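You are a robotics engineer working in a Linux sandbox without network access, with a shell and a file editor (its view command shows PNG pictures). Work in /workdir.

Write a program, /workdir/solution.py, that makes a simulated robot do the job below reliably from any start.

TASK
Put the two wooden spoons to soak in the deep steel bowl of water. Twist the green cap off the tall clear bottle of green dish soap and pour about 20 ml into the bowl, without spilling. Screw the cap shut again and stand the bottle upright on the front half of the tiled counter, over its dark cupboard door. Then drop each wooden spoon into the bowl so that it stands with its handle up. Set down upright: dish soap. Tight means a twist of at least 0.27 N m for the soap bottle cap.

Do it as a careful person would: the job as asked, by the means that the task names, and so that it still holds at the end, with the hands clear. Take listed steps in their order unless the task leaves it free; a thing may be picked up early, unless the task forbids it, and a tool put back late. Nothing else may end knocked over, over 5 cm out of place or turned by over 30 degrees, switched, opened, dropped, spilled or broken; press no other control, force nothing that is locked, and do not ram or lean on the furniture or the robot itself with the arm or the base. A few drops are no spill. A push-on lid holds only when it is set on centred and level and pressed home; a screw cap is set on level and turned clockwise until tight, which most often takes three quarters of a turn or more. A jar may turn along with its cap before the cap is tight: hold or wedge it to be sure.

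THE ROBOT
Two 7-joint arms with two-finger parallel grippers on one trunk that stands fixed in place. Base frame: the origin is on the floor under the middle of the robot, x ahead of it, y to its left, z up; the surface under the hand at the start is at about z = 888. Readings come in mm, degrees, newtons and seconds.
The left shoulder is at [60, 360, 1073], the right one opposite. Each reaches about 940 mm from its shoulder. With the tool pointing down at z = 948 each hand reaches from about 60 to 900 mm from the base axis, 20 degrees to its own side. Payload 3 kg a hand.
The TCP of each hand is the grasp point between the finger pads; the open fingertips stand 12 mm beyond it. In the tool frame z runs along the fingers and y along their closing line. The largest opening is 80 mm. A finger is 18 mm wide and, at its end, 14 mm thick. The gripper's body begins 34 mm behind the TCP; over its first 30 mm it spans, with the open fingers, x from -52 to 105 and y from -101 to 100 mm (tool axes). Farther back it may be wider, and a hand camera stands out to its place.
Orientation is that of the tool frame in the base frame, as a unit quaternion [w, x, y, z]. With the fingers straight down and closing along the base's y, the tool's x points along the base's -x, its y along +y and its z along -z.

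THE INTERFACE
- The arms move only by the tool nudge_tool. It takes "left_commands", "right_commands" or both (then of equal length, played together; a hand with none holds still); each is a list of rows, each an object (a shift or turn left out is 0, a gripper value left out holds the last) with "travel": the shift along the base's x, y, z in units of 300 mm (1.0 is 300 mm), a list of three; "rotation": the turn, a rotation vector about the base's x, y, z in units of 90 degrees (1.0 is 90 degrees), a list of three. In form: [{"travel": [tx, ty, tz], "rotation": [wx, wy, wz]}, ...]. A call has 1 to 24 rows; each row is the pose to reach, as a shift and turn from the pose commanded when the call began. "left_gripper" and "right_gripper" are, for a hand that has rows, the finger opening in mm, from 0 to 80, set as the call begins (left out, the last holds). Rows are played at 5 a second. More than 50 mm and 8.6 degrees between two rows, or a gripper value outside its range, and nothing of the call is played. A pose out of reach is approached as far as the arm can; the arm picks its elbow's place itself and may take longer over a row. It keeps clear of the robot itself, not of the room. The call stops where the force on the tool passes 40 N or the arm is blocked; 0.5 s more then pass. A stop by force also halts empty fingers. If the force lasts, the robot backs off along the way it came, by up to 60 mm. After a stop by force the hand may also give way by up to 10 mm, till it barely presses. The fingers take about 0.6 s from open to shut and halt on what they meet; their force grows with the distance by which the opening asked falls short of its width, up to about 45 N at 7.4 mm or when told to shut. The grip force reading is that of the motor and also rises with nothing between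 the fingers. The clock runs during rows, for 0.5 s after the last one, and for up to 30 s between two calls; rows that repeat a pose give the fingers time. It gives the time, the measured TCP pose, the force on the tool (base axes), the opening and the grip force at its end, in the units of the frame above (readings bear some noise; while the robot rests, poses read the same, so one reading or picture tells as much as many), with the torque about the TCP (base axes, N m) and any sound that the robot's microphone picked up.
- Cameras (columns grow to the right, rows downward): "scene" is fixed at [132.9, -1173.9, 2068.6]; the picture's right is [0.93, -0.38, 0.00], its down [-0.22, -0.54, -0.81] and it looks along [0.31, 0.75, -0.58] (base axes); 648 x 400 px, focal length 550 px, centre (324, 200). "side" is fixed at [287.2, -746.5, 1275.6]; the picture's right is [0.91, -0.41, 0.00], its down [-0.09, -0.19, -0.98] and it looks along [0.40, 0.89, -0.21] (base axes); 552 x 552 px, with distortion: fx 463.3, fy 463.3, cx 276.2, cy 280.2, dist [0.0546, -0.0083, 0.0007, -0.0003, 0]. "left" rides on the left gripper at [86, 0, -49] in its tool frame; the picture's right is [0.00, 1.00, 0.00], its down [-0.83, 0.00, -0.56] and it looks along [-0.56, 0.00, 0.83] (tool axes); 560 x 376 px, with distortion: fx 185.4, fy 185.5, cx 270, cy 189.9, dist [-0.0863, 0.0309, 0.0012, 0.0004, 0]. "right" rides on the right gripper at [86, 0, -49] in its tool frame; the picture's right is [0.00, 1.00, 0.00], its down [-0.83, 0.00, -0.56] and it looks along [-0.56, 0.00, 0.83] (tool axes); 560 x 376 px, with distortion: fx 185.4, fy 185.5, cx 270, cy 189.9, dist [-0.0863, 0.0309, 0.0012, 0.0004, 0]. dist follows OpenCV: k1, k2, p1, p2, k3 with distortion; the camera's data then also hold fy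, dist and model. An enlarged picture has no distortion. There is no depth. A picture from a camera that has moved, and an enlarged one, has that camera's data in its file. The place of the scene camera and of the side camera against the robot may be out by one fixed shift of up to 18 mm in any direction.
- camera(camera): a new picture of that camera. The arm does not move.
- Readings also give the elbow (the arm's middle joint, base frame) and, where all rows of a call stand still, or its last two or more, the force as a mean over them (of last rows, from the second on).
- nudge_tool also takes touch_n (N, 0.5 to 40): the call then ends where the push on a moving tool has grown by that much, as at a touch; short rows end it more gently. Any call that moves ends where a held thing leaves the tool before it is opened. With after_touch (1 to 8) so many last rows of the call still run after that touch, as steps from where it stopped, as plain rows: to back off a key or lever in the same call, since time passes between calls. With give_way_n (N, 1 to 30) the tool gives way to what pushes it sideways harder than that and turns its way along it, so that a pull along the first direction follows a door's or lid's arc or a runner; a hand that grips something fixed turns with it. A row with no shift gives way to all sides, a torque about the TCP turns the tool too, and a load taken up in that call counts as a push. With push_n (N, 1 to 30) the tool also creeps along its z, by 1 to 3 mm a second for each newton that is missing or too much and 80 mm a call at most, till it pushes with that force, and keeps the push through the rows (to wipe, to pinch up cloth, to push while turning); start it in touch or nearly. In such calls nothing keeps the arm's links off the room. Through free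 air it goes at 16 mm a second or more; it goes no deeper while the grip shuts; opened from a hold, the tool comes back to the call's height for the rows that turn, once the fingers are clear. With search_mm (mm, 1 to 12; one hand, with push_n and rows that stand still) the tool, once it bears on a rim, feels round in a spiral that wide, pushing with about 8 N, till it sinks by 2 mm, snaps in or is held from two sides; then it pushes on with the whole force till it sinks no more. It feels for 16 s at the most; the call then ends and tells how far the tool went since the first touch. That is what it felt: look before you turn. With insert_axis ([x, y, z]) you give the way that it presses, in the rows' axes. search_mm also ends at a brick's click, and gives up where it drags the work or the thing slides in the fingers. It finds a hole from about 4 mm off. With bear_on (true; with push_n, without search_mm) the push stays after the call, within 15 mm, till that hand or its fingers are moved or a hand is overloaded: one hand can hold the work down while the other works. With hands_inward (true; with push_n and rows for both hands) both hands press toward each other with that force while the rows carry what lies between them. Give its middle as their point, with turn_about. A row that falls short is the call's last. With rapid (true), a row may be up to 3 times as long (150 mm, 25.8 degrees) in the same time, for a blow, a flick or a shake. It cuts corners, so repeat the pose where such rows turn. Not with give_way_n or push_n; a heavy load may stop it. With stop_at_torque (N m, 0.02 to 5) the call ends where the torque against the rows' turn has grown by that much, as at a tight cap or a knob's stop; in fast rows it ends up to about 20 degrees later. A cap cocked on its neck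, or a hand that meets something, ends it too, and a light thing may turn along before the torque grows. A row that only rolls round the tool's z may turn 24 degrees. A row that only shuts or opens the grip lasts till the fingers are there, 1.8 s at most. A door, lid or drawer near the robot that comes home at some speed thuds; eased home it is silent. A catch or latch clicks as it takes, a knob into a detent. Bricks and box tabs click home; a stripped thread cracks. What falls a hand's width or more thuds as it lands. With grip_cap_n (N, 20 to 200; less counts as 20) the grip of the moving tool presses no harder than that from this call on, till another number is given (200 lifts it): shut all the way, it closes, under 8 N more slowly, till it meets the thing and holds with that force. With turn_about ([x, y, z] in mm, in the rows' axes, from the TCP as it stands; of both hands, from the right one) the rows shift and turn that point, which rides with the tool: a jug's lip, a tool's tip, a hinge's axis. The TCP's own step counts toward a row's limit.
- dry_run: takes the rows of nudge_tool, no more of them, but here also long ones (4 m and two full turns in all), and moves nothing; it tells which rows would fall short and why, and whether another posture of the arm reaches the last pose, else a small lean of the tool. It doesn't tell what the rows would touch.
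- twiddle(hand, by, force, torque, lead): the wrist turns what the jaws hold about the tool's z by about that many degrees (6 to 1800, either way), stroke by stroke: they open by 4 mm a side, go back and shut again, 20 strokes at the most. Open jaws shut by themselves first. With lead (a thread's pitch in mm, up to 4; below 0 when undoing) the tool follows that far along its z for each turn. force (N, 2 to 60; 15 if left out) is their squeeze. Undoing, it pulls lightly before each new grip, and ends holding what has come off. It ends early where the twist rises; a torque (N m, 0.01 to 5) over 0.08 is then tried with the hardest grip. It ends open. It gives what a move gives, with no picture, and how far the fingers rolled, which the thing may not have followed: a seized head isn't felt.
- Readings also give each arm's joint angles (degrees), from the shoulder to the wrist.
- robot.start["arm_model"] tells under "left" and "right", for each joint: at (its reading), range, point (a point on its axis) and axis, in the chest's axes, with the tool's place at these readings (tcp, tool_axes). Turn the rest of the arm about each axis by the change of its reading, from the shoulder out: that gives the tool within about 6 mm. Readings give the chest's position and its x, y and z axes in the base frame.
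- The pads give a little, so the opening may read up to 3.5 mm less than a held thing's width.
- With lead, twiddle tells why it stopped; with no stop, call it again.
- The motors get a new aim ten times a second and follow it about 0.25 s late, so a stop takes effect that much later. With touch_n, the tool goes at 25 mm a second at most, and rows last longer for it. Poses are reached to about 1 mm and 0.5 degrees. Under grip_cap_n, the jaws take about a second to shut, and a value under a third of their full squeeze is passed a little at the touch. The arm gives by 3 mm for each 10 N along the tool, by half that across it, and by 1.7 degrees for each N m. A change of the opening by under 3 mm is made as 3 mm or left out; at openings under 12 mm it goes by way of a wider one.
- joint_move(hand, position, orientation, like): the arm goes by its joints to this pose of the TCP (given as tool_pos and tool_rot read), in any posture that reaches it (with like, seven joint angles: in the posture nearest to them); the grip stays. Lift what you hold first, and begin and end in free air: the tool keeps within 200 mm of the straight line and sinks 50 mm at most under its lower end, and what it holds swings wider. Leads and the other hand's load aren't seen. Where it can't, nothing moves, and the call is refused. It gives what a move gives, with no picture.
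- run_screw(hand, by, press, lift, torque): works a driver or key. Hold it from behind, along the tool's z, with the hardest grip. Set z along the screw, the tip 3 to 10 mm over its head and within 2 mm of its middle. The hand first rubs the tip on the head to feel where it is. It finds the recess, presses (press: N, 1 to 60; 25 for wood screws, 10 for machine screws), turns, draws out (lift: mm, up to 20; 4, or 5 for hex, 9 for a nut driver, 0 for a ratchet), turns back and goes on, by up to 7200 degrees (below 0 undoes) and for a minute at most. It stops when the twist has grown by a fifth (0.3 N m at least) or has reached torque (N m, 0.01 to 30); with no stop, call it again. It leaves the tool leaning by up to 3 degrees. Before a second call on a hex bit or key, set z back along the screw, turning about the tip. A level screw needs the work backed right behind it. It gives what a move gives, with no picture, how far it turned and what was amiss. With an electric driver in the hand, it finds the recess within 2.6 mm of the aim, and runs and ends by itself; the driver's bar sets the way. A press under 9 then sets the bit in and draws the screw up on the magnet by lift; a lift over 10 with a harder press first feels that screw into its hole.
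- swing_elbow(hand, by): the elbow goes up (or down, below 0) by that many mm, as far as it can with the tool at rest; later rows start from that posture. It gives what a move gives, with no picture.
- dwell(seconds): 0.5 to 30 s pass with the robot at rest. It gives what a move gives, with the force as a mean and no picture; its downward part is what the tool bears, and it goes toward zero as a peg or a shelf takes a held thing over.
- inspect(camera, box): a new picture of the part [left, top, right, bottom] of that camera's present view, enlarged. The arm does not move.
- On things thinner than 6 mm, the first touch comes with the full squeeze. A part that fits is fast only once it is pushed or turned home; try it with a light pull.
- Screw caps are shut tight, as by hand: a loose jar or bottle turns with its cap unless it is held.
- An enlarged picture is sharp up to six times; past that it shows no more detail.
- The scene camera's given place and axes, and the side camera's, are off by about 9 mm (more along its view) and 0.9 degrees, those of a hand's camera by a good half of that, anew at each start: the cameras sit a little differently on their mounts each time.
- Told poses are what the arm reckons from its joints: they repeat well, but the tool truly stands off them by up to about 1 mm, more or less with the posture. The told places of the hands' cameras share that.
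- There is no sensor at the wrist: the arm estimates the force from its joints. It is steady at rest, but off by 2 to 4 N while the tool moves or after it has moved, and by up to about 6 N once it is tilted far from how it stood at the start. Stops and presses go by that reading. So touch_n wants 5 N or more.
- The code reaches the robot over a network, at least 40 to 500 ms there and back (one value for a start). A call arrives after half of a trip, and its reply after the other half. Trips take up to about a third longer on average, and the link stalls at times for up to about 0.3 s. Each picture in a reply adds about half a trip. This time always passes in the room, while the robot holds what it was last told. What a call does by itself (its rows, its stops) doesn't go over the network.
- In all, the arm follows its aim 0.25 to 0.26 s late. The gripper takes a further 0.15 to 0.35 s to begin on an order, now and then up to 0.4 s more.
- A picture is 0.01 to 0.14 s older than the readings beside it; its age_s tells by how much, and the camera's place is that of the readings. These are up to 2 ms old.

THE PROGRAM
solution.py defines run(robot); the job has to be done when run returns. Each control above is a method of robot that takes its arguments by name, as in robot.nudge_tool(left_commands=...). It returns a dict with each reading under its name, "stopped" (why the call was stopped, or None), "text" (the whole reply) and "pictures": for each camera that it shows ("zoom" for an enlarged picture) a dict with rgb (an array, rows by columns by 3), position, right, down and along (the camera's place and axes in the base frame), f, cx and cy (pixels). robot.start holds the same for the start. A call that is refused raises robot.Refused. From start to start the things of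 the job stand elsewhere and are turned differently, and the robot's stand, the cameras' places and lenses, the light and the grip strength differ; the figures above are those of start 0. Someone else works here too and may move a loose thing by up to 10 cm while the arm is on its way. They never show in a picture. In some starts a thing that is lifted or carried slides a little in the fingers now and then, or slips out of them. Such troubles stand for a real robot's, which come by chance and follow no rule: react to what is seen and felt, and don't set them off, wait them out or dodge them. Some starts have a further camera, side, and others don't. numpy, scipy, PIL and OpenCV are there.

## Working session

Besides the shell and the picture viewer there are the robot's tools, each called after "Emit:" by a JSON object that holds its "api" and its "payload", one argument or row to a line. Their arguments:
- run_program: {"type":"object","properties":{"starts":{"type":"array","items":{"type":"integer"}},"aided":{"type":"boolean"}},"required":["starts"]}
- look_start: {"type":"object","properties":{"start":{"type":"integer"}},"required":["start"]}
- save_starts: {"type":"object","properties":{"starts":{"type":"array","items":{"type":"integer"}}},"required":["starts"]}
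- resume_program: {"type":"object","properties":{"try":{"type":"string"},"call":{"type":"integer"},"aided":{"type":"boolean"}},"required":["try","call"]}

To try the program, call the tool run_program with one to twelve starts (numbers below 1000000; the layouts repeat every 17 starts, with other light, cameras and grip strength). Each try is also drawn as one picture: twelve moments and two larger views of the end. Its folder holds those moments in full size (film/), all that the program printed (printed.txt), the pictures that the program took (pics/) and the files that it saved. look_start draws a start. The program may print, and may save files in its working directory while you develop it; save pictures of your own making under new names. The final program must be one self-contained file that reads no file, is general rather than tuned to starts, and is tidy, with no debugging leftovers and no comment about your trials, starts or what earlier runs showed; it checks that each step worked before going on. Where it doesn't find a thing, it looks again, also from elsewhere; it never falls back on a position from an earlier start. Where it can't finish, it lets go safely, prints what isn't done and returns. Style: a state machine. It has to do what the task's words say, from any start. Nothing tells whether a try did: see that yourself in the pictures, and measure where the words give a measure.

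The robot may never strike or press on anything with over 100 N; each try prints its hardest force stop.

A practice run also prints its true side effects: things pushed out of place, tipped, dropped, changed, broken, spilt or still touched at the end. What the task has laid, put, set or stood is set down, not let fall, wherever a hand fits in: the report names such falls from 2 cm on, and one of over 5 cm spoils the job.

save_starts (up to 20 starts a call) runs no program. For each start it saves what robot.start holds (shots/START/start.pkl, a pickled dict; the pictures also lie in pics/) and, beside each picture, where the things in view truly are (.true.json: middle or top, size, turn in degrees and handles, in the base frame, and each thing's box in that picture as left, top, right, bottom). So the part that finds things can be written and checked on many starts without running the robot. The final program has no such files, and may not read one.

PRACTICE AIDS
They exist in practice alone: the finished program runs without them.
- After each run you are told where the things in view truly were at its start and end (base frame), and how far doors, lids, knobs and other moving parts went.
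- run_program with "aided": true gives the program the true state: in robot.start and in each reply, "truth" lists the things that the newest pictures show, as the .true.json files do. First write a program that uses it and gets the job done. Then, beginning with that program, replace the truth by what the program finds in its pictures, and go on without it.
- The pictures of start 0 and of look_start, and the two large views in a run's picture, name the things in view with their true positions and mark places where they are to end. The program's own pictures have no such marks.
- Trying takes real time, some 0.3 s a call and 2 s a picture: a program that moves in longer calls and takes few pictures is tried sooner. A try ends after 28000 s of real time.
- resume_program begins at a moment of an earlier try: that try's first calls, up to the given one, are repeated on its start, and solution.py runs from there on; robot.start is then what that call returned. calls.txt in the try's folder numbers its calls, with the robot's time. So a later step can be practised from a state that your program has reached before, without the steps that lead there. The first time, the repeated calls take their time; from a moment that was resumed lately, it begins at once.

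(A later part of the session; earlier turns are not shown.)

View /workdir/runs/051_start370008/film.png

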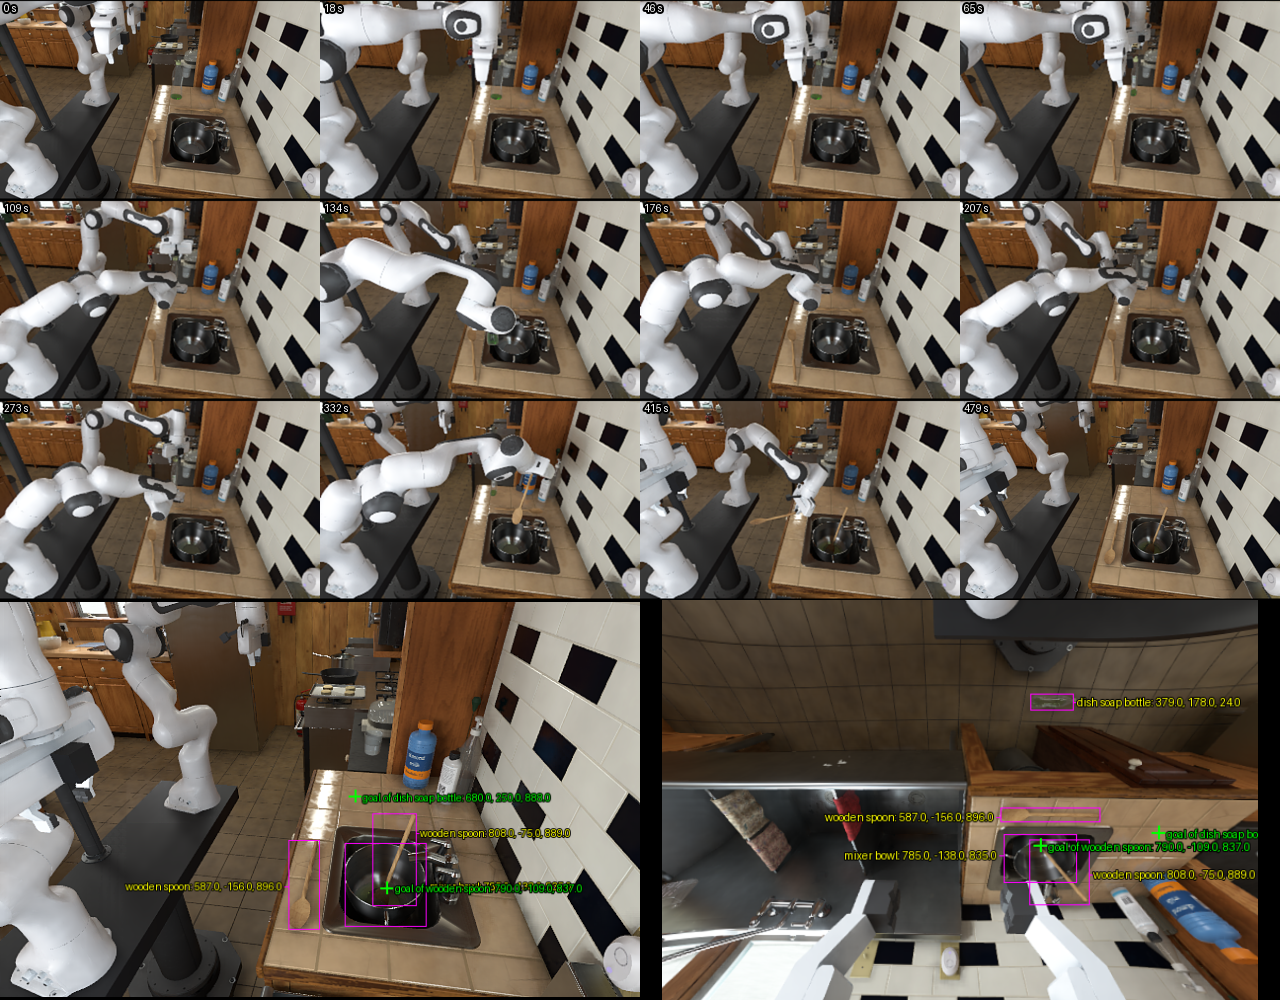

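```bash
cd /workdir && ls && ls runs/051_start370008 runs/051_start370008/film && cat runs/051_start370008/printed.txt && sed -n 160,200p runs/051_start370008/calls.txt | cut -c1-260; wc -l dev/*.py solution.py
```

```text
build.sh
dev
lg.sh
log.txt
mont.py
pics
resume.sh
runs
shots
solution.py
start0
truth.py
v
runs/051_start370008:
calls.txt
film
film.png
pics
printed.txt
solution.py

runs/051_start370008/film:
00_0s.png
01_18s.png
02_46s.png
03_65s.png
04_109s.png
05_134s.png
06_176s.png
07_207s.png
08_273s.png
09_332s.png
10_415s.png
11_479s.png
survey: the soap bottle is not to be seen standing
survey: the soap bottle is not to be seen standing
survey: the soap bottle is not to be seen standing
survey: the soap bottle is not to be seen standing
survey: the soap bottle is not to be seen standing
survey: the soap bottle is not to be seen standing
survey: the soap bottle is not to be seen standing
Not done: standing both spoons in the bowl
160 347.2 s nudge_tool
161 350.9 s nudge_tool
162 352.4 s joint_move
163 356.0 s nudge_tool
164 356.3 s camera
165 356.7 s camera
166 357.1 s inspect
167 357.9 s inspect
168 358.3 s inspect
169 358.7 s inspect
170 359.1 s inspect
171 366.8 s nudge_tool
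172 370.6 s nudge_tool
173 393.1 s nudge_tool
174 395.4 s nudge_tool
175 395.7 s inspect
176 398.4 s nudge_tool
177 398.6 s inspect
178 401.7 s nudge_tool
179 403.5 s nudge_tool
180 405.4 s nudge_tool
181 410.2 s nudge_tool
182 415.0 s nudge_tool
183 417.8 s nudge_tool
184 420.9 s nudge_tool
185 422.7 s nudge_tool
186 424.5 s nudge_tool
187 427.0 s nudge_tool
188 431.2 s nudge_tool
189 433.2 s joint_move
190 437.0 s nudge_tool
191 438.6 s joint_move
192 438.9 s camera
193 439.3 s camera
194 441.6 s nudge_tool
195 443.5 s nudge_tool
196 445.2 s joint_move
197 445.4 s camera
198 445.8 s camera
199 448.2 s nudge_tool
200 450.4 s nudge_tool
   102 dev/a_base.py
    75 dev/b_rig.py
   107 dev/c_view.py
    57 dev/d_room.py
    85 dev/dbg.py
    13 dev/dose.py
   125 dev/e_spoons.py
     7 dev/ed.py
     7 dev/ends.py
   245 dev/f_things.py
    24 dev/fake.py
   198 dev/g_plan.py
   117 dev/h_ways.py
   182 dev/i_ways.py
   550 dev/j_job.py
    32 dev/load.py
    25 dev/replay.py
     4 dev/spoononly.py
    11 dev/t1.py
    19 dev/t10.py
     8 dev/t11.py
    15 dev/t12.py
    10 dev/t13.py
    43 dev/t14.py
    11 dev/t15.py
    10 dev/t2.py
     9 dev/t3.py
     8 dev/t4.py
    19 dev/t5.py
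    24 dev/t6.py
    18 dev/t7.py
     9 dev/t8.py
    16 dev/t9.py
  1758 solution.py
  3943 total
```

```bash
cd /workdir && cat dev/g_plan.py dev/h_ways.py
```

```text
# ---------------------------------------------------------------- arm model and way finding

# Balls (x, y, z, radius) in the tool frame that cover fingers, gripper body, camera and wrist housing.
HAND_BALLS = np.array([(0, y, z, 28) for y in (-75, -38, 0, 38, 75) for z in (-61, -85)]
                      + [(0, -25, -16, 16), (0, 25, -16, 16), (*CAMERA_AT, 22), (50, 0, -72, 14),
                         (0, 0, -135, 50), (-62, 0, -125, 28), (0, 0, -195, 55), (0, 0, -230, 50)], float)
NO_LOAD = np.zeros((0, 4))
ARM_RADII = np.array([58, 52, 42, 45, 62, 66, 66, 65], float)

# Fixed things and the things that stand in the corner, in the counter's frame, as upright prisms:
# x from, x to, y from, y to, height from, height to, and the radius by which the outline is grown.
WORKTOP = np.array([(-180, 500, -1500, 1500, -900, 0, 0)], float)
BASIN = np.array([(-8, 225, -517, -212, 0, 15, 0)], float)    # a load that may touch the counter keeps off it
FURNITURE = np.array([
    (415, 900, -1500, 1500, 0, 1500, 0),      # the wall
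    (115, 500, 180, 1500, 0, 1500, 0),        # the side panel
    (40, 500, 200, 1500, 400, 1500, 0),       # the shelf with the oven
    (-60, 500, 230, 1500, 0, 190, 0),         # things on the next counter
    (250, 500, -1500, -650, 0, 280, 0),       # the back of the next sink
    (185, 270, -362, -362, 0, 90, 15),        # the spout
    (249, 249, -414, -310, 0, 86, 28),        # the taps
    (180, 235, 118, 118, 0, 242, 45),         # the bottles in the corner
    (267, 322, 14, 14, 0, 186, 28),
    (332, 400, 78, 160, 0, 290, 32),
], float)


class Arm:
    """Kinematics of one arm for many postures at once."""

    def __init__(self, start, hand):
        model, chest, chest_axes = start["arm_model"][hand], start["chest position"], np.array(start["chest axes"])
        self.side = 1 if hand == "left" else -1
        self.zero, self.range = np.array(model["at"]), np.array(model["range"])
        self.pivots = chest + np.array([*model["point"], model["tcp"]]) @ chest_axes
        self.spins = np.array(model["axis"]) @ chest_axes
        self.spins /= norm(self.spins)[:, None]
        self.cross = np.cross(np.eye(3), self.spins[:, None])
        self.tool = Rotation.from_matrix((np.array(model["tool_axes"]) @ chest_axes).T).as_matrix()

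    def forward(self, joints):
        """The joints' points with the TCP last, the joints' axes, and the tool's axes."""
        angles = np.radians(joints - self.zero)[..., None, None]
        turns = np.eye(3) + np.sin(angles) * self.cross + (1 - np.cos(angles)) * (self.cross @ self.cross)
        points, spins, axes = [np.tile(self.pivots[0], (len(joints), 1))], [], np.eye(3)
        for i in range(7):
            axes = axes @ turns[:, i]
            spins.append(axes @ self.spins[i])
            points.append(points[-1] + axes @ (self.pivots[i + 1] - self.pivots[i]))
        return np.stack(points, 1), np.stack(spins, 1), axes @ self.tool

    def follow(self, joints, poses):
        """The nearest postures that reach the poses, and how far they miss them."""
        goal = axes_of(poses)
        elbow = np.maximum(joints[:, 3], 33)    # a stretched elbow bends the usual way
        joints = np.c_[joints[:, :3], elbow, joints[:, 4:]]
        for step in range(4):
            points, spins, axes = self.forward(joints)
            miss = np.c_[(poses[:, :3] - points[:, 7]) / 300, np.cross(axes, goal, axis=1).sum(2) / 2]
            if step == 3:
                return joints, norm(miss) * 300
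            jacobian = np.concatenate([np.cross(spins, points[:, 7:] - points[:, :7]) / 300, spins], 2)
            square = jacobian.transpose(0, 2, 1) @ jacobian + 2e-3 * np.eye(6)
            joints = joints + np.degrees(jacobian @ np.linalg.solve(square, miss[..., None]))[..., 0]

    def slack(self, joints):
        """How many degrees the posture keeps from the joints' limits and from a stretched elbow."""
        limits = np.minimum(joints - self.range[:, 0], self.range[:, 1] - joints).min(-1)
        return np.minimum(limits, joints[..., 3] - 30)

    def balls(self, joints, load=NO_LOAD):
        """Centres and radii of balls that cover the arm, the hand and its load."""
        points, spins, axes = self.forward(joints)
        elbow, wrist, aside = points[:, 3], points[:, 4], self.side * spins[:, 5]
        forearm = wrist - elbow
        arm = np.stack([wrist, wrist - 75 * aside, elbow + 0.75 * forearm - 70 * aside,
                        elbow + 0.55 * forearm - 40 * aside, elbow + 0.35 * forearm,
                        elbow - 45 * spins[:, 3], elbow + 45 * spins[:, 3], (points[:, 1] + points[:, 2]) / 2], 1)
        held = np.hstack([np.broadcast_to(part, (len(joints), *part.shape[-2:])) for part in (HAND_BALLS, load)])
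        centres = points[:, 7:] + held[..., :3] @ axes.transpose(0, 2, 1)
        return np.concatenate([arm, centres], 1), np.c_[np.tile(ARM_RADII, (len(joints), 1)), held[..., 3]]


def prism_distance(points, prisms):
    """From each point to the nearest prism; below 0 inside one."""
    points, prisms = points.astype(np.float32)[..., None], prisms.astype(np.float32).T
    x, y, z = (np.maximum(prisms[2 * i] - points[..., i, :], points[..., i, :] - prisms[2 * i + 1]) for i in range(3))
    flat = np.hypot(np.maximum(x, 0), np.maximum(y, 0)) + np.minimum(np.maximum(x, y), 0) - prisms[6]
    return (np.hypot(np.maximum(flat, 0), np.maximum(z, 0)) + np.minimum(np.maximum(flat, z), 0)).min(-1, initial=1e3)


class Ways:
    """Candidate ways of one hand, followed side by side; those that fail drop out as they go.

    A way's merit is 1 with ample room and joint range all along it, and 0 at the least that will do.
    A hand that stands cramped at the start may go on if it gains room.
    """

    def __init__(self, planner, hand, pose, joints):
        self.planner, self.hand, self.arm = planner, hand, planner.arms[hand]
        self.start_pose, self.start_joints = pose, joints[None]
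        self.notes = {"pose": pose[None], "joints": joints[None], "merit": np.ones(1)}

    def __getitem__(self, name):
        return self.notes[name]

    def __len__(self):
        return len(self["merit"])

    def note(self, **values):
        self.notes.update({name: np.array(value) for name, value in values.items()})

    def keep(self, which):
        self.notes = {name: values[which] for name, values in self.notes.items()}

    def branch(self, **options):
        """Split each way into one for every combination of the options."""
        which, *values = choices(np.arange(len(self)), *options.values())
        self.keep(which)
        self.note(**dict(zip(options, values)))

    def turn_to(self, yaw):
        """Split each way into the turns left and right to a yaw (noted as "yaw")."""
        self.note(yaw=self["pose"][:, 3] + (yaw - self["pose"][:, 3]) % 360)
        self.branch(round_about=(0, -360))
        self.note(yaw=self["yaw"] + self["round_about"])
        self.keep(abs(self["yaw"] - self["pose"][:, 3]) < 300)

    def go(self, name, poses, load=None, ignore=(), spare=()):
        """Extend each way in a straight line to its pose, which is noted under name.

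        Things named in ignore count neither for the arm nor for its load; those in spare count for the arm alone.
        """
        self.note(**{name: np.broadcast_to(poses, (len(self), 5)), "origin": self["pose"]})
        if not len(self):
            return
        count = len(between(self["pose"], self[name], 35.0, 12.0))
        cramped = 12 - self.planner.room(self.hand, self.start_joints, NO_LOAD, ignore, spare)[0]
        least_slack = min(8, self.arm.slack(self.start_joints)[0] - 3)
        for share in np.arange(1, count + 1) / count:
            pose = self["origin"] + share * (self[name] - self["origin"])
            joints, miss = self.arm.follow(self["joints"], pose)
            room = self.planner.room(self.hand, joints, NO_LOAD if load is None else self[load], ignore, spare)
            room += np.maximum(cramped - norm(pose[:, :3] - self.start_pose[:3]) / 8, 0)
            merit = np.min([self["merit"], (room - 6) / 30, (self.arm.slack(joints) - least_slack) / 20, 2 - miss], 0)
            self.note(pose=pose, joints=joints, merit=merit)
            self.keep(merit > 0)
            if not len(self):
                return

    def rank(self, bonus, count):
        """Keep the count best ways, the best first."""
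        self.keep(np.argsort(-(self["merit"] + bonus), kind="stable")[:count])

    def best_of_each(self, name):
        """Of ranked ways that share a value of this note, keep the best one."""
        self.keep(np.sort(np.unique(self[name], return_index=True)[1]))

    def first(self):
        return {name: values[0] for name, values in self.notes.items()}


class Planner:
    """What stands where, and how much room a posture leaves."""

    def __init__(self, rig, start, counter):
        self.rig, self.counter = rig, counter
        self.arms = {hand: Arm(start, hand) for hand in HANDS}
        self.things = {"furniture": FURNITURE, "basin": BASIN}

    def put(self, name, *columns):
        """Note a thing as upright cylinders, each (point on its top, length, radius)."""
        tops = [(*self.counter.local(top), length, radius) for top, length, radius in columns]
        prisms = [(x, x, y, y, height - length, height, radius) for x, y, height, length, radius in tops]
        self.things[name] = np.reshape(prisms, (-1, 7))

    def put_spoons(self, name, spoons):
        distances = np.linspace(20, SPOON - 6, 12)
        self.put(name, *[(point + 9 * UP, 18, 9) for spoon in spoons for point in spoon.at(distances)])

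    def ways(self, hand):
        return Ways(self, hand, self.rig.pose(hand), self.rig.joints(hand))

    def room(self, hand, joints, load, ignore, spare):
        centres, radii = self.arms[hand].balls(joints, load)
        local, own = self.counter.local(centres), len(ARM_RADII) + len(HAND_BALLS)
        rooms = [3 * (prism_distance(local[:, :own], WORKTOP) - radii[:, :own])]    # its height is sure: less will do
        for part, skipped in ((slice(own), (*ignore, "basin")), (slice(own, None), (*ignore, *spare))):
            prisms = np.concatenate([prisms for name, prisms in self.things.items() if name not in skipped])
            rooms.append(prism_distance(local[:, part], prisms) - radii[:, part])
        if "other hand" not in ignore:
            other = HANDS[hand == "left"]
            others, sizes = (values[0] for values in self.arms[other].balls(self.rig.joints(other)[None]))
            gaps = spatial.distance.cdist(centres.reshape(-1, 3), others) - sizes
            rooms.append(gaps.min(1).reshape(radii.shape) - radii)
        return np.concatenate(rooms, 1).min(1)


# ---------------------------------------------------------------- the ways that the job needs

WAIST, SHORT = 100.0, 8.0           # the bottle is held this high, the TCP this far short of its axis
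LIP = np.array([162.0, 0.0, 20.0])  # the lower edge of its mouth in the tool frame
BOTTLE_BALLS = np.array([(x, 0, SHORT, r) for x, r in ((-65, 42), (0, 34), (60, 37), (110, 30), (150, 15))], float)
CAP_GRIP = 262.0


def route(ways, target, **options):
    """Extend the ways to a pose, straight or by way of higher ground nearer the robot."""
    ways.note(target=np.broadcast_to(target, (len(ways), 5)))
    ways.turn_to(ways["target"][:, 3])
    ways.branch(level=(0, 1130, 1240, 1340), nearer=(0, 150))
    ways.note(target=pose_at(ways["target"][:, :3], ways["yaw"], ways["target"][:, 4]))
    for name, end in (("up", "pose"), ("over", "target")):
        via = ways[end].copy()
        via[:, 0] -= ways["nearer"] * (name == "over")
        via[:, 2] = np.maximum(via[:, 2], ways["level"])
        ways.go(name, via, **options)
    ways.go("end", ways["target"], **options)
    ways.rank(-ways["level"] / 8000 - ways["nearer"] / 1000, len(ways))


def carry_ways(planner, foot, place, twist):
    """The left hand, from over the bottle, takes it by the cap to a place and turns it by twist."""
    ways = planner.ways("left")
    ways.branch(share=(0, 0.5, 1))
    yaw = ways["pose"][:, 3] - ways["share"] * twist
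    ways.note(first=yaw, last=yaw + twist)
    for name, point, height, yaw in (("hover", foot, 45, "first"), ("grip", foot, 0, "first"),
                                     ("put", place, 0, "last"), ("off", place, 75, "last")):
        ways.go(name, pose_at(point + (CAP_GRIP + height) * UP, ways[yaw]), ignore=("bottle",))
    ways.rank(-ways["share"] / 10, 1)
    return ways


def hold_ways(ways, foot, azimuth):
    """The right hand comes level to the bottle's waist."""
    ways.note(foot=foot, azimuth=azimuth)
    ways.turn_to(ways["azimuth"] - 180)
    for name, back, height, lean in (("high", 230, 230, -50), ("before", 85, WAIST, -90), ("hold", SHORT, WAIST, -90)):
        point = ways["foot"] - back * heading(ways["azimuth"]) + height * UP
        ways.go(name, pose_at(point, ways["yaw"], lean), ignore=("bottle", "other hand"))


def pour_pose(lip, yaw, tilt):
    return carrying(LIP, lip, yaw, tilt - 90)


def pour_ways(ways, bowl, ignore=()):
    """The held bottle goes up, over to the bowl, and tips about its lip."""
    ways.branch(aim=np.arange(80, 125, 10))
    ways.note(load=np.tile(BOTTLE_BALLS, (len(ways), 1, 1)),
              yaw=ways["pose"][:, 3] + wrap(ways["aim"] - 180 - ways["pose"][:, 3]),
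              lip=bowl.centre - 15 * heading(ways["aim"]) + [-15, 0, 60])
    options = {"load": "load", "ignore": ("bottle", *ignore), "spare": ("basin", "bowl", "flat spoons")}
    ways.go("lifted", moved(ways["pose"], 50 * UP), **options)
    for name, shift, tilt in (("away", (-100, 150, 250), 20), ("near", (-125, 30, 170), 50),
                              ("ready", (0, 0, 40), 80), ("level", (0, 0, 0), 92), ("tipped", (0, 0, 0), 112)):
        ways.go(name, pour_pose(ways["lip"] + shift, ways["yaw"], tilt), **options)


def gauge_poses(foot, azimuth):
    """Poses from which the left camera sees the soap's level, the best first."""
    rise, aside, distance, aim = choices((30, 38, 46), (10, 25, 40), (300, 250), (0, 6))
    yaw = azimuth - 90 - aside
    slope = np.radians(rise)[:, None]
    distance = np.maximum(distance[:, None], 197 / np.cos(slope))    # nearer, the hand would brush the neck
    eye = foot + distance * (np.sin(slope) * UP - np.cos(slope) * heading(yaw))
    return carrying(CAMERA_AT, eye + 10 * UP, yaw, 56 - rise - aim)


def gauge_ways(planner, foot, azimuth, ignore=()):
    """The left hand goes from over the bottle to where it can read the level."""
    ways, poses = planner.ways("left"), gauge_poses(foot, azimuth)
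    ways.go("above", pose_at(foot + (CAP_GRIP + 60) * UP, ways["pose"][0, 3]), ignore=ignore)
    ways.branch(index=np.arange(len(poses)))
    ways.turn_to(poses[ways["index"], 3])
    ways.note(gauge=pose_at(poses[ways["index"], :3], ways["yaw"], poses[ways["index"], 4]))
    ways.go("aside", pose_at(at_height(ways["gauge"], foot[2] + CAP_GRIP + 40), ways["yaw"]), ignore=ignore)
    ways.go("gauge", ways["gauge"], ignore=ignore)
    ways.rank(-ways["index"] / 30, 1)
    return ways


def free_places(counter, spoons):
    """Places over the cupboard door that are clear of the spoons, and how well each keeps out of the arms' way."""
    x, y = choices(np.arange(-70, 71, 20), np.arange(-50, 91, 20))
    places, clear = counter.place(x, y), np.ones(len(x), bool)
    for spoon in spoons:
        clear &= spatial.distance.cdist(places, spoon.at(np.linspace(0, SPOON, 30))).min(1) > 70
    return places[clear], (y - 0.5 * x)[clear] / 200


def plan_work(planner, bowl, spoons):
    """Choose where and how turned the bottle stands while it is open. Returns its foot and azimuth."""
    ways, (places, worth) = planner.ways("right"), free_places(planner.counter, spoons)
    ways.branch(index=np.arange(len(places)), azimuth=np.arange(50, 95, 10))
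    hold_ways(ways, places[ways["index"]], ways["azimuth"])
    ways.rank(0.5 * worth[ways["index"]], 120)
    pour_ways(ways, bowl, ("other hand",))
    ways.rank(0.5 * worth[ways["index"]], len(ways))
    best = (-np.inf, None, None)
    ways.best_of_each("index")
    for i in range(min(len(ways), 30)):
        gauge = gauge_ways(planner, ways["foot"][i], ways["azimuth"][i], ("other hand", "bottle"))
        if len(gauge):
            merit = min(ways["merit"][i], gauge["merit"][0]) + 0.5 * worth[ways["index"][i]] - gauge["index"][0] / 30
            if merit > best[0]:
                best = (merit, ways["foot"][i], ways["azimuth"][i])
        if best[0] > ways["merit"][i] + 0.5 * worth[ways["index"][i]] - 0.1:
            break
    if best[1] is None:
        raise Trouble("there is no place where both hands can work on the bottle")
    return best[1:]
```

```bash
cd /workdir && cat dev/i_ways.py
```

```text
# ---------------------------------------------------------------- the ways with a spoon

HOVER = 110.0                        # a spoon is looked at from this far over its grip
DROP = 16.0                          # it is let go this high over the bowl's bottom,
DODGE = (30.0, 64.0)                 # and this much farther from the handle of one that stands there, and higher
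ROCKING = 44.0                       # room that its handle needs, as the bowl may rock when it leans on the rim
BALANCE = 135.0                      # its middle of mass lies this far behind its tip
HANDY = np.array([450.0, -250.0])    # where the right hand has the most ways of taking it
OPEN_COUNTER = (-40.0, -120.0)       # in the counter's frame


def skimming(rake):
    """The TCP's height with the fingertips just clear of the counter."""
    return 1.5 + 12 * np.cos(np.radians(rake)) + 9 * abs(np.sin(np.radians(rake)))


def spoon_balls(tip, way):
    """Balls that lie within a spoon, from its tip and direction."""
    distances, radii = np.array([22.0, 55, 100, 140, 180, 220, 260, 292]), [8, 8, 0, 0, 0, 0, 0, 0]
    centres = tip[..., None, :] - distances[:, None] * way[..., None, :]
    return vector(*np.moveaxis(centres, -1, 0), radii)


def spoon_pose(ways, tip, way):
    """The poses in which the spoon, held as noted in the ways, has this tip and direction."""
    yaw = azimuth_of(way) + 90 * (1 - ways["flip"])
    pitch = np.degrees(np.arcsin(way[..., 2] / norm(way)))
    return carrying(ways["tip"], tip, yaw, ways["flip"] * (ways["rake"] + pitch))


def aim_at(ways, name, poses):
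    """Note the poses under name, once for each way round to their yaw."""
    ways.note(**{name: poses})
    ways.turn_to(ways[name][:, 3])
    ways.note(**{name: pose_at(ways[name][:, :3], ways["yaw"], ways[name][:, 4])})


def grip_ways(planner, hand, spoon, backs, rakes):
    """A hand takes a spoon by the handle: back from the tip, raked toward the head, its camera to either end."""
    ways = planner.ways(hand)
    ways.branch(back=backs, flip=(1, -1), rake=rakes)
    ways.keep(ways["flip"] * ways["rake"] < 16)
    cos, sin, flip = np.cos(np.radians(ways["rake"])), np.sin(np.radians(ways["rake"])), ways["flip"]
    way = vector(-flip * cos, 0, sin)
    x, y, _ = planner.counter.local(spoon.at(ways["back"])).T
    on_edge = inside(x, y, SINK, -15)    # the sink's raised edge is in the fingertips' way
    over = skimming(ways["rake"]) + 1.5 * on_edge - HANDLE / 2
    tip = over[:, None] * vector(flip * sin, 0, cos) + ways["back"][:, None] * way
    ways.note(tip=tip, load=spoon_balls(tip, way), kind=np.arange(len(ways)), merit=np.where(on_edge, 0.3, 1.0))
    route(ways, moved(spoon_pose(ways, spoon.tip, spoon.way), HOVER * UP))
    ways.best_of_each("kind")
    ways.go("grip", moved(ways["pose"], -HOVER * UP))
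    return ways


def soak_ways(planner, hand, spoon, bowl, standing, choosy):
    """A spoon is taken near the end of its handle and goes head first into the bowl, to lean on the rim.

    It stands steeper, and stays so, on the high side of a tilted bowl, and should not lean toward the taps:
    choosy allows no other side. It touches nothing while it is held, as a light push rocks the bowl.
    """
    ways = grip_ways(planner, hand, spoon, (205, 230, 250, 270), (-15, 0, 12, 22))
    ways.go("lifted", moved(ways["pose"], 60 * UP))
    ways.go("raised", moved(ways["pose"], 130 * UP))
    ways.branch(side=np.arange(0, 360, 15), gap=(20, 50))
    if choosy:
        rise, leaning = heading(ways["side"]) @ bowl.axes[2], leaning_spoon(bowl, ways["side"], -45)
        room = prism_distance(planner.counter.local(spoon_balls(leaning.tip, leaning.way)[..., :3]), FURNITURE)
        ways.keep((rise >= 0.4 * rise.max(initial=0) - 0.02) & (room.min(1) > ROCKING))
    out = heading(ways["side"]) @ bowl.axes.T
    tip, rim = bowl.bottom - 12 * out + DROP * UP, bowl.centre + (RIM_RADIUS - ways["gap"][:, None]) * out
    crowding = 0.0
    for name, radius, wanted in (("standing spoons", 90, 50), ("flat spoons", 150, 170)):
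        room = prism_distance(planner.counter.local(bowl.centre + radius * out), planner.things[name])
        crowding += np.clip(1 - room / wanted, 0, 1)
    ways.note(flaw=crowding / 2 + 2 * (0.15 - out[:, 2]) + ways["gap"] / 120)
    dodge = sum((DODGE[0] * heading(azimuth_of(other.way)) + DODGE[1] * UP for other in standing), np.zeros(3))
    aim_at(ways, "soak", moved(spoon_pose(ways, tip, tip - rim), dodge))
    ways.go("above", moved(ways["soak"], (BOWL_DEPTH + 50 - dodge[2]) * UP), load="load")
    ways.go("soak", ways["soak"], load="load", spare=("basin", "bowl", "standing spoons"))
    ways.go("clear", moved(ways["soak"], -70 * axes_of(ways["soak"])[..., 2]))
    ways.note(worth=-ways["flaw"] - abs(ways["rake"]) / 100 - ways["back"] / 250)
    ways.rank(ways["worth"], 1)
    return ways


def lying_places(planner, tried):
    """Tips and directions with which a spoon would lie flat on free counter, unlike those tried."""
    counter = planner.counter
    x, y, yaw = choices((-95, -40, 20, 80), (-70, -115, -160, -240, -330), np.arange(0, 360, 30))
    ways = heading(yaw + counter.yaw)
    tips = counter.place(x, y, HANDLE / 2) + ways * SPOON / 2
    local = counter.local(spoon_balls(tips, ways)[..., :3])
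    free = (inside(local[..., 0], local[..., 1], TILES, 8) & ~inside(local[..., 0], local[..., 1], SINK, -15)).all(1)
    free &= prism_distance(local, np.concatenate(list(planner.things.values()))).min(1) > 45
    for spoon in tried:
        free &= norm(tips - spoon.tip) + norm(tips - SPOON * ways - spoon.at(SPOON)) > 110
    return tips[free], ways[free]


def shift_ways(planner, hand, spoon, bowl, standing, tried):
    """A spoon is taken anywhere along its handle and laid nearer: carried if the grip is firm, else drawn along."""
    ways = grip_ways(planner, hand, spoon, (100, 135, 180, 230, 270), (-45, -30, -15, 0, 15, 30, 45))
    ways.note(lift=np.where(abs(ways["back"] - BALANCE) * (abs(ways["rake"]) - 15) < 1100, 55, 8))
    ways.note(ease=ways["lift"] / 200 - abs(ways["rake"]) / 150 - abs(ways["back"] - BALANCE) / 700)
    ways.rank(ways["ease"], 14)
    ways.go("lifted", moved(ways["pose"], ways["lift"][:, None] * UP))
    ways.branch(draw=(0, 120, 240))
    inward = spoon.way * np.sign(spoon.way @ (planner.counter.place(*OPEN_COUNTER) - spoon.at(SPOON / 2)))
    ways.go("drawn", moved(ways["pose"], np.outer(ways["draw"], inward)), load="load")
    tips, directions = lying_places(planner, tried)
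    ways.branch(index=np.arange(len(tips)))
    aim_at(ways, "put", spoon_pose(ways, tips[ways["index"]], directions[ways["index"]]))
    ways.go("brought", moved(ways["put"], ways["lift"][:, None] * UP), load="load")
    ways.go("put", ways["put"])
    ways.go("clear", moved(ways["put"], 90 * UP))
    handles = (tips - 230 * directions)[ways["index"], :2]
    ways.note(worth=ways["ease"] + 2 * np.minimum(ways["merit"], 0.5) - norm(handles - HANDY) / 300
              - abs(ways["put"][:, 3] - ways["grip"][:, 3]) / 600)
    ways.rank(ways["worth"], len(ways))
    ways.best_of_each("index")
    for i, index in enumerate(ways["index"][:8]):    # the best place from which it goes into the bowl with ease
        then = soak_ways(planner, "right", Spoon(tips[index], directions[index]), bowl, standing, True)
        if len(then) and then["merit"][0] > 0.5:
            ways["worth"][i] += 1
            break
    ways.rank(ways["worth"], 1)
    return ways


def nudge_ways(planner, hand, spoon):
    """The shut fingers go behind a spoon, its handle if they can, and draw it sideways, toward open counter."""
    ways, push = planner.ways(hand), np.cross(UP, spoon.way)
    push *= np.sign(push @ (planner.counter.place(*OPEN_COUNTER) - spoon.at(SPOON / 2)))
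    ways.branch(back=(39, 110, 150, 180, 205, 230, 255, 280), flip=(1, -1), rake=(0, 12, 22, 40, 50),
                twist=(-40, -25, -12, 0, 12, 25, 40))
    ways.note(kind=np.arange(len(ways)))
    beside = np.outer(np.where(ways["back"] < HEAD, 44, 24), push)
    point = at_height(spoon.at(ways["back"]) - beside, TOP + 1 + skimming(ways["rake"]))
    yaw = azimuth_of(push) + 90 * (1 + ways["flip"]) + ways["twist"]
    route(ways, pose_at(point + HOVER * UP, yaw, ways["flip"] * ways["rake"]))
    ways.best_of_each("kind")
    ways.go("grip", moved(ways["pose"], -HOVER * UP))
    ways.go("drawn", moved(ways["pose"], 100 * push))
    ways.go("clear", moved(ways["pose"], 90 * UP))
    ways.note(worth=ways["back"] / 400 - abs(ways["twist"]) / 200)
    ways.rank(ways["worth"], 1)
    return ways


def plan_step(planner, bowl, spoon, others, standing, tried):
    """The best way to get on with a spoon, with the state that takes it, the hand and the spoon; or None."""
    planner.put_spoons("flat spoons", others)
    planner.put_spoons("standing spoons", standing)
    for state, least, find in (
            ("soak_spoon", 0.25, lambda hand: soak_ways(planner, hand, spoon, bowl, standing, len(tried) < 3)),
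            ("shift_spoon", 0.0, lambda hand: shift_ways(planner, hand, spoon, bowl, standing, [spoon, *tried])),
            ("soak_spoon", 0.0, lambda hand: soak_ways(planner, hand, spoon, bowl, standing, False)),
            ("nudge_spoon", 0.0, lambda hand: nudge_ways(planner, hand, spoon))):
        steps = [dict(ways.first(), state=state, hand=ways.hand, spoon=spoon) for ways in map(find, HANDS)
                 if len(ways) and ways["merit"][0] > least]
        if steps:
            return max(steps, key=lambda step: step["merit"] + step["worth"])
    return None


def plan_spoons(planner, bowl, spoons, standing, tried):
    """The next step: with the nearer spoon, unless its handle, standing in the bowl, would bar the way to the other."""
    near, *others = sorted(spoons, key=lambda spoon: spoon.at(SPOON / 2)[0])
    step = plan_step(planner, bowl, near, others, standing, tried)
    if others and (step is None or step["state"] == "soak_spoon"):
        later = step and plan_step(planner, bowl, others[0], [], [leaning_spoon(bowl, step["side"], -30)], tried)
        prospect = later["merit"] if later and later["state"] != "nudge_spoon" else -1
        if prospect < 0.2:
            first = plan_step(planner, bowl, others[0], [near], standing, tried)
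            if first and first["merit"] > prospect + 0.1:
                step = first
    if step is None:
        raise Trouble("no hand can get at a spoon")
    return step
```

```bash
cd /workdir && sed -n 1,290p dev/j_job.py
```

```text
# ---------------------------------------------------------------- the job

DOSE, SHORTFALL = 20.0, 2.5          # the soap to pour, and by how much it may fall short
LAST_PORTION = 4.0                   # what is missing beyond this is poured by halves, in case the bottle slips
CAP_WIDTH, WAIST_WIDTH, PITCH = 30.4, 38.6, 3.3
CAP_YAW = -45.0                      # the left hand's yaw over the bottle
OVER_CAP = np.array([(0, 0, 75), (0, 0, 50), (-30, 0, 55), (-60, 0, 55)], float)    # where it hovers, if in reach
GOAL = ((-95.0, 95.0), (-105.0, 125.0))    # where the bottle's axis stands well over the cupboard door
DIP, KEPT = 110.0, 19.0              # the bottle's tilt in a dip, and the soap that stays in it at that tilt
FLOW, LAG = 0.128, 0.4               # the rest decays by this for each row that the dip is held, less so many rows
VIEWPOINTS = np.array([(0, 0, 0), (0, 55, -15), (-35, -45, 25), (-55, 25, 0)], float)    # shifts for a new look

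# After trouble in a state: the state that tries again, and the one that follows when patience has run out.
PATIENCE = 6
REMEDIES = {
    "get_bearings": ("get_bearings", "report"),
    "survey": ("survey", "park_hands"),
    "place_bottle": ("free_hands", "free_hands"),
    "hold_bottle": ("free_hands", "free_hands"),
    "open_bottle": ("open_bottle", "free_hands"),
    "gauge_soap": ("gauge_soap", "close_bottle"),
    "pour": ("bring_back", "bring_back"),
    "bring_back": ("bring_back", "free_hands"),
    "close_bottle": ("open_bottle", "free_hands"),
    "stand_bottle": ("free_hands", "free_hands"),
    "choose_spoon": ("survey", "park_hands"),
    "soak_spoon": ("free_hands", "free_hands"),
    "shift_spoon": ("free_hands", "free_hands"),
    "nudge_spoon": ("free_hands", "free_hands"),
    "free_hands": ("free_hands", "report"),
    "park_hands": ("report", "report"),
}


class Job:
    """Each state is a method that returns the name of the next one, or raises Trouble."""

    def __init__(self, robot):
        self.start, self.rig = robot.start, Rig(robot)
        self.eyes = Eyes(self.rig)
        self.troubles, self.given_up = dict.fromkeys(REMEDIES, 0), False
        self.counter = self.planner = self.bowl = self.foot = None
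        self.work = self.hold = self.label = self.seat = self.ahead = self.gauge = self.step = None
        self.way_back = {}    # for a hand that holds something: poses that lead to where it can set it down
        self.full = self.left = self.expected = None
        self.dips, self.steeper, self.shut = 0, 0.0, True
        self.spoons, self.standing, self.tried = [], [], []
        self.steps = self.dropped = 0

    def work_through(self, state):
        while state:
            try:
                state = getattr(self, state)()
            except (Trouble, self.rig.robot.Refused) as trouble:
                print(f"{state.replace('_', ' ')}: {trouble}")
                self.troubles[state] += 1
                worn_out = self.troubles[state] > PATIENCE
                self.given_up |= worn_out
                state = REMEDIES[state][worn_out]

    def poured(self):
        return self.full - self.left if self.dips else 0.0

    def dosed(self):
        return self.poured() > DOSE - SHORTFALL

    def bottle_stands(self):
        return self.foot is not None and inside(*self.counter.local(self.foot)[:2], GOAL)

    # ------------------------------------------------------------ moving and looking about

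    def travel(self, hand, *poses, ignore=()):
        """Go to the first of the poses that has a free way. A hand that is hemmed in steps up and aside first."""
        for aside, rise in (((0,), (0,)), ((-70, 0, 70), (30, 70))):
            for pose in poses:
                ways = self.planner.ways(hand)
                ways.branch(x=aside, y=aside, z=rise)
                ways.go("aside", moved(ways["pose"], vector(ways["x"], ways["y"], ways["z"])), ignore=ignore)
                route(ways, pose, ignore=ignore)
                if len(ways):
                    way = ways.first()
                    return self.rig.reach(hand, way["aside"], way["up"], way["over"], way["end"])
        raise Trouble(f"no free way for the {hand} hand")

    def lower_first(self):
        return sorted(HANDS, key=lambda hand: self.rig.pose(hand)[2])

    def park(self):
        x = min(330, self.counter.origin[0] - 130)
        for hand in self.lower_first():
            self.travel(hand, pose_at([x, 400 if hand == "left" else -450, 1300]))

    def viewpoint(self):
        """A shift that differs after each trouble."""
        return VIEWPOINTS[sum(self.troubles.values()) % len(VIEWPOINTS)]

    def lookout(self, hand, lean=0.0):
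        return pose_at(self.counter.place(-60, -90 if hand == "left" else -400, 350) + self.viewpoint(), lean=lean)

    def look_over(self, hand, *areas):
        """Enlarged pictures of parts of the counter."""
        return [self.eyes.zoom(hand, self.counter.place(*choices(*area))) for area in areas]

    def sink_view(self):
        return self.eyes.zoom("right", corners(self.counter.place(*np.mean(SINK, 1), 70), [160, 180, 70]))

    def note_bowl(self, bowl):
        self.bowl = bowl
        self.planner.put("bowl", (bowl.centre + 15 * UP, 100, RIM_RADIUS + 5))

    def note_bottle(self, foot):
        self.foot = foot
        self.planner.put("bottle", (foot + 215 * UP, 215, 40), (foot + 280 * UP, 70, 22))

    def rest_of_way_back(self, hand):
        way = self.way_back[hand]
        return way[np.argmin(norm(np.array(way)[:, :3] - self.rig.pose(hand)[:3])):]

    def release(self, hand, width):
        """Open the fingers, a little at first if they hold something."""
        if self.way_back.pop(hand, None) and self.rig.width(hand) + 12 < width:
            self.rig.grip(hand, self.rig.width(hand) + 6)
        self.rig.grip(hand, width)

    def let_go(self, hand, width, back):
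        """Open the fingers and draw them back along their length."""
        self.release(hand, width)
        self.rig.shift(hand, -back * self.rig.tool(hand)[1][:, 2], step=15)

    def get_bearings(self):
        if self.troubles["get_bearings"]:
            self.rig.move("right", pose_at([480, -250, 1330] + 2 * self.viewpoint()))
        counter, match = find_counter(self.eyes.whole("right"))
        if match < 0.6:
            raise Trouble("the counter is not to be seen")
        self.counter, self.planner = counter, Planner(self.rig, self.start, counter)
        for hand in ("right", "left"):
            self.travel(hand, self.lookout(hand))
            if not self.eyes.calibrate(hand):
                raise Trouble(f"the {hand} camera does not show its fingers")
        counter, match = find_counter(self.eyes.whole("right"))
        if match > 0.6:
            self.counter = self.planner.counter = counter
        return "survey"

    def survey(self):
        """See where everything is now, and go on with the first step that is not done."""
        for hand in self.lower_first():
            self.travel(hand, self.lookout(hand, lean=9))    # so the fingers don't hide the counter's back
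            self.rig.unwind(hand)
        views = [self.eyes.whole(hand) for hand in HANDS]
        for hand, view in zip(HANDS, views):
            view.tiles = self.eyes.tiles[hand] = tile_colour(view, self.counter)
        foot = find_foot(views, self.counter.origin, 220)
        if foot is None:
            raise Trouble("the soap bottle is not to be seen standing")
        self.note_bottle(foot)
        view = self.sink_view()
        bowl, match = find_bowl(view, self.counter)
        if match < 0.4:
            raise Trouble("the bowl is not to be seen")
        self.note_bowl(bowl)
        views = self.look_over("left", ((-150, 130), (-260, 170)), ((100, 415), (-340, 130)))
        views += self.look_over("right", ((-150, 60), (-645, -160)), ((50, 415), (-645, -120)))
        lying, standing = find_spoons(views, self.counter, 2), find_standing(view, bowl)[:self.dropped]
        clearest = sorted(lying + standing, key=lambda spoon: spoon.match)[-2:]
        self.spoons, self.standing = ([spoon for spoon in spoons if spoon in clearest] for spoons in (lying, standing))
        self.planner.put_spoons("flat spoons", self.spoons)
        self.planner.put_spoons("standing spoons", self.standing)
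        if not self.dosed():
            self.work = plan_work(self.planner, self.bowl, self.spoons)
            return "place_bottle"
        if not self.bottle_stands():
            return "stand_bottle"
        return "choose_spoon" if len(self.standing) < 2 else "park_hands"

    # ------------------------------------------------------------ the shut bottle

    def look_at_cap(self, yaw=CAP_YAW):
        """Hover over the cap, following it if it has been moved, and note where the bottle stands."""
        for _ in range(4):
            self.travel("left", *pose_at(self.foot + CAP_GRIP * UP + OVER_CAP, yaw), ignore=("bottle",))
            view = self.eyes.zoom("left", corners(self.foot + CAP_GRIP * UP, [34, 34, 10]))
            foot, match = find_cap(view, self.foot, 20)
            if match > 0.6 and norm(foot - self.foot) < 12:
                self.note_bottle(foot)
                return view
            if match <= 0.6:
                foot, match = find_cap(self.eyes.whole("left"), self.foot, 130)
            if match < 0.25:
                break
            self.note_bottle(foot)
        raise Trouble("the cap is not to be seen")

    def look_at_bottle(self):
        """Note where the bottle stands. Returns the azimuth that its label faces away from."""
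        top = self.look_at_cap()
        yaw, match = find_yaw(self.eyes.zoom("left", corners(self.foot + 10 * UP, [58, 58, 10])), self.foot)
        if match < 0.4:
            raise Trouble("the bottle's foot is not to be seen")
        return find_front(top, self.foot, yaw)

    def cap_in_place(self):
        """Whether the left hand, where it is, sees the cap as last noted."""
        foot, match = find_cap(self.eyes.zoom("left", corners(self.foot + CAP_GRIP * UP, [34, 34, 10])), self.foot, 20)
        return match > 0.35 and norm(foot - self.foot) < 6

    def holds_cap(self):
        return "left" in self.way_back and abs(self.rig.width("left") - CAP_WIDTH) < 2.5

    def take_cap(self):
        rig, pose = self.rig, pose_at(self.foot + CAP_GRIP * UP, self.rig.pose("left")[3])
        rig.reach("left", moved(pose, 30 * UP), left_gripper=70.0, step=15)
        if not rig.move("left", pose, touch_n=8) and self.cap_in_place():
            rig.grip("left", 0)
            self.way_back["left"] = [moved(pose, 28 * UP), pose]
        if not self.holds_cap():
            self.let_go("left", 70, 70)
            raise Trouble("the fingers missed the cap")

    def carry_bottle(self, place, twist):
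        """Lift the shut bottle by its cap, and set it down at a place, turned by twist."""
        rig, ways = self.rig, carry_ways(self.planner, self.foot, place, twist)
        if not len(ways):
            raise Trouble("the left hand can't carry the bottle")
        way = ways.first()
        if abs(way["grip"][3] - rig.pose("left")[3]) > 3:
            self.look_at_cap(way["grip"][3])
        self.take_cap()
        start = rig.pose("left")
        path = np.linspace(self.foot, place, 12)
        spoons = [spoon.at(np.linspace(0, SPOON, 30)) for spoon in self.spoons]
        lift = 28 if spoons and spatial.distance.cdist(path, np.concatenate(spoons)).min() < 70 else 12
        end = pose_at(place + CAP_GRIP * UP, start[3] + twist)
        rig.reach("left", moved(start, lift * UP), step=8)
        rig.reach("left", moved(end, lift * UP), step=15, swing=7)
        rig.move("left", moved(end, -1 * UP), step=3, touch_n=6)
        self.note_bottle(place)
        self.let_go("left", 70, 70)

    def place_bottle(self):
        place, azimuth = self.work
        for _ in range(5):
            twist = wrap(azimuth - self.look_at_bottle())
            if norm(self.foot - place) < 10 and abs(twist) < 5:
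                self.work = (self.foot, azimuth - twist)
                return "hold_bottle"
            self.carry_bottle(place, twist)
        raise Trouble("the bottle does not stay where it is put")

    def grip_waist(self):
        if abs(self.rig.grip("right", 0) - WAIST_WIDTH) > 3:
            raise Trouble("the fingers missed the bottle's waist")
        self.way_back["right"] = [self.hold]

    def hold_bottle(self):
        rig, (place, azimuth) = self.rig, self.work
        ways = self.planner.ways("right")
        hold_ways(ways, place[None], [azimuth])
        if not len(ways):
            raise Trouble("the right hand can't reach the bottle")
        way = ways.first()
        self.hold, self.seat, self.ahead = way["hold"], None, None
        rig.reach("right", way["high"], right_gripper=80.0)
        for name in ("before", "hold"):
            rig.reach("right", way[name], step=20)
            if not self.cap_in_place():
                raise Trouble("the bottle has been moved")
        self.grip_waist()
        return "open_bottle"

    def stand_bottle(self):
        places = free_places(self.counter, self.spoons)[0]
        if not len(places):
            raise Trouble("there is no room for the bottle over the cupboard door")
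        self.look_at_cap()
        self.carry_bottle(places[np.argmin(norm(places - self.work[0]))], 0.0)
        self.look_at_cap()
        return "survey"

    # ------------------------------------------------------------ the open bottle

    def label_view(self):
        point, axes = self.rig.tool("right")
        return self.eyes.zoom("right", point + Label.points(8.0, 8.0).reshape(-1, 3) @ axes.T), (point, axes)

    def unscrew(self):
        """Take the gripped cap off. The first time, note where it sat and how the right hand has the label."""
```

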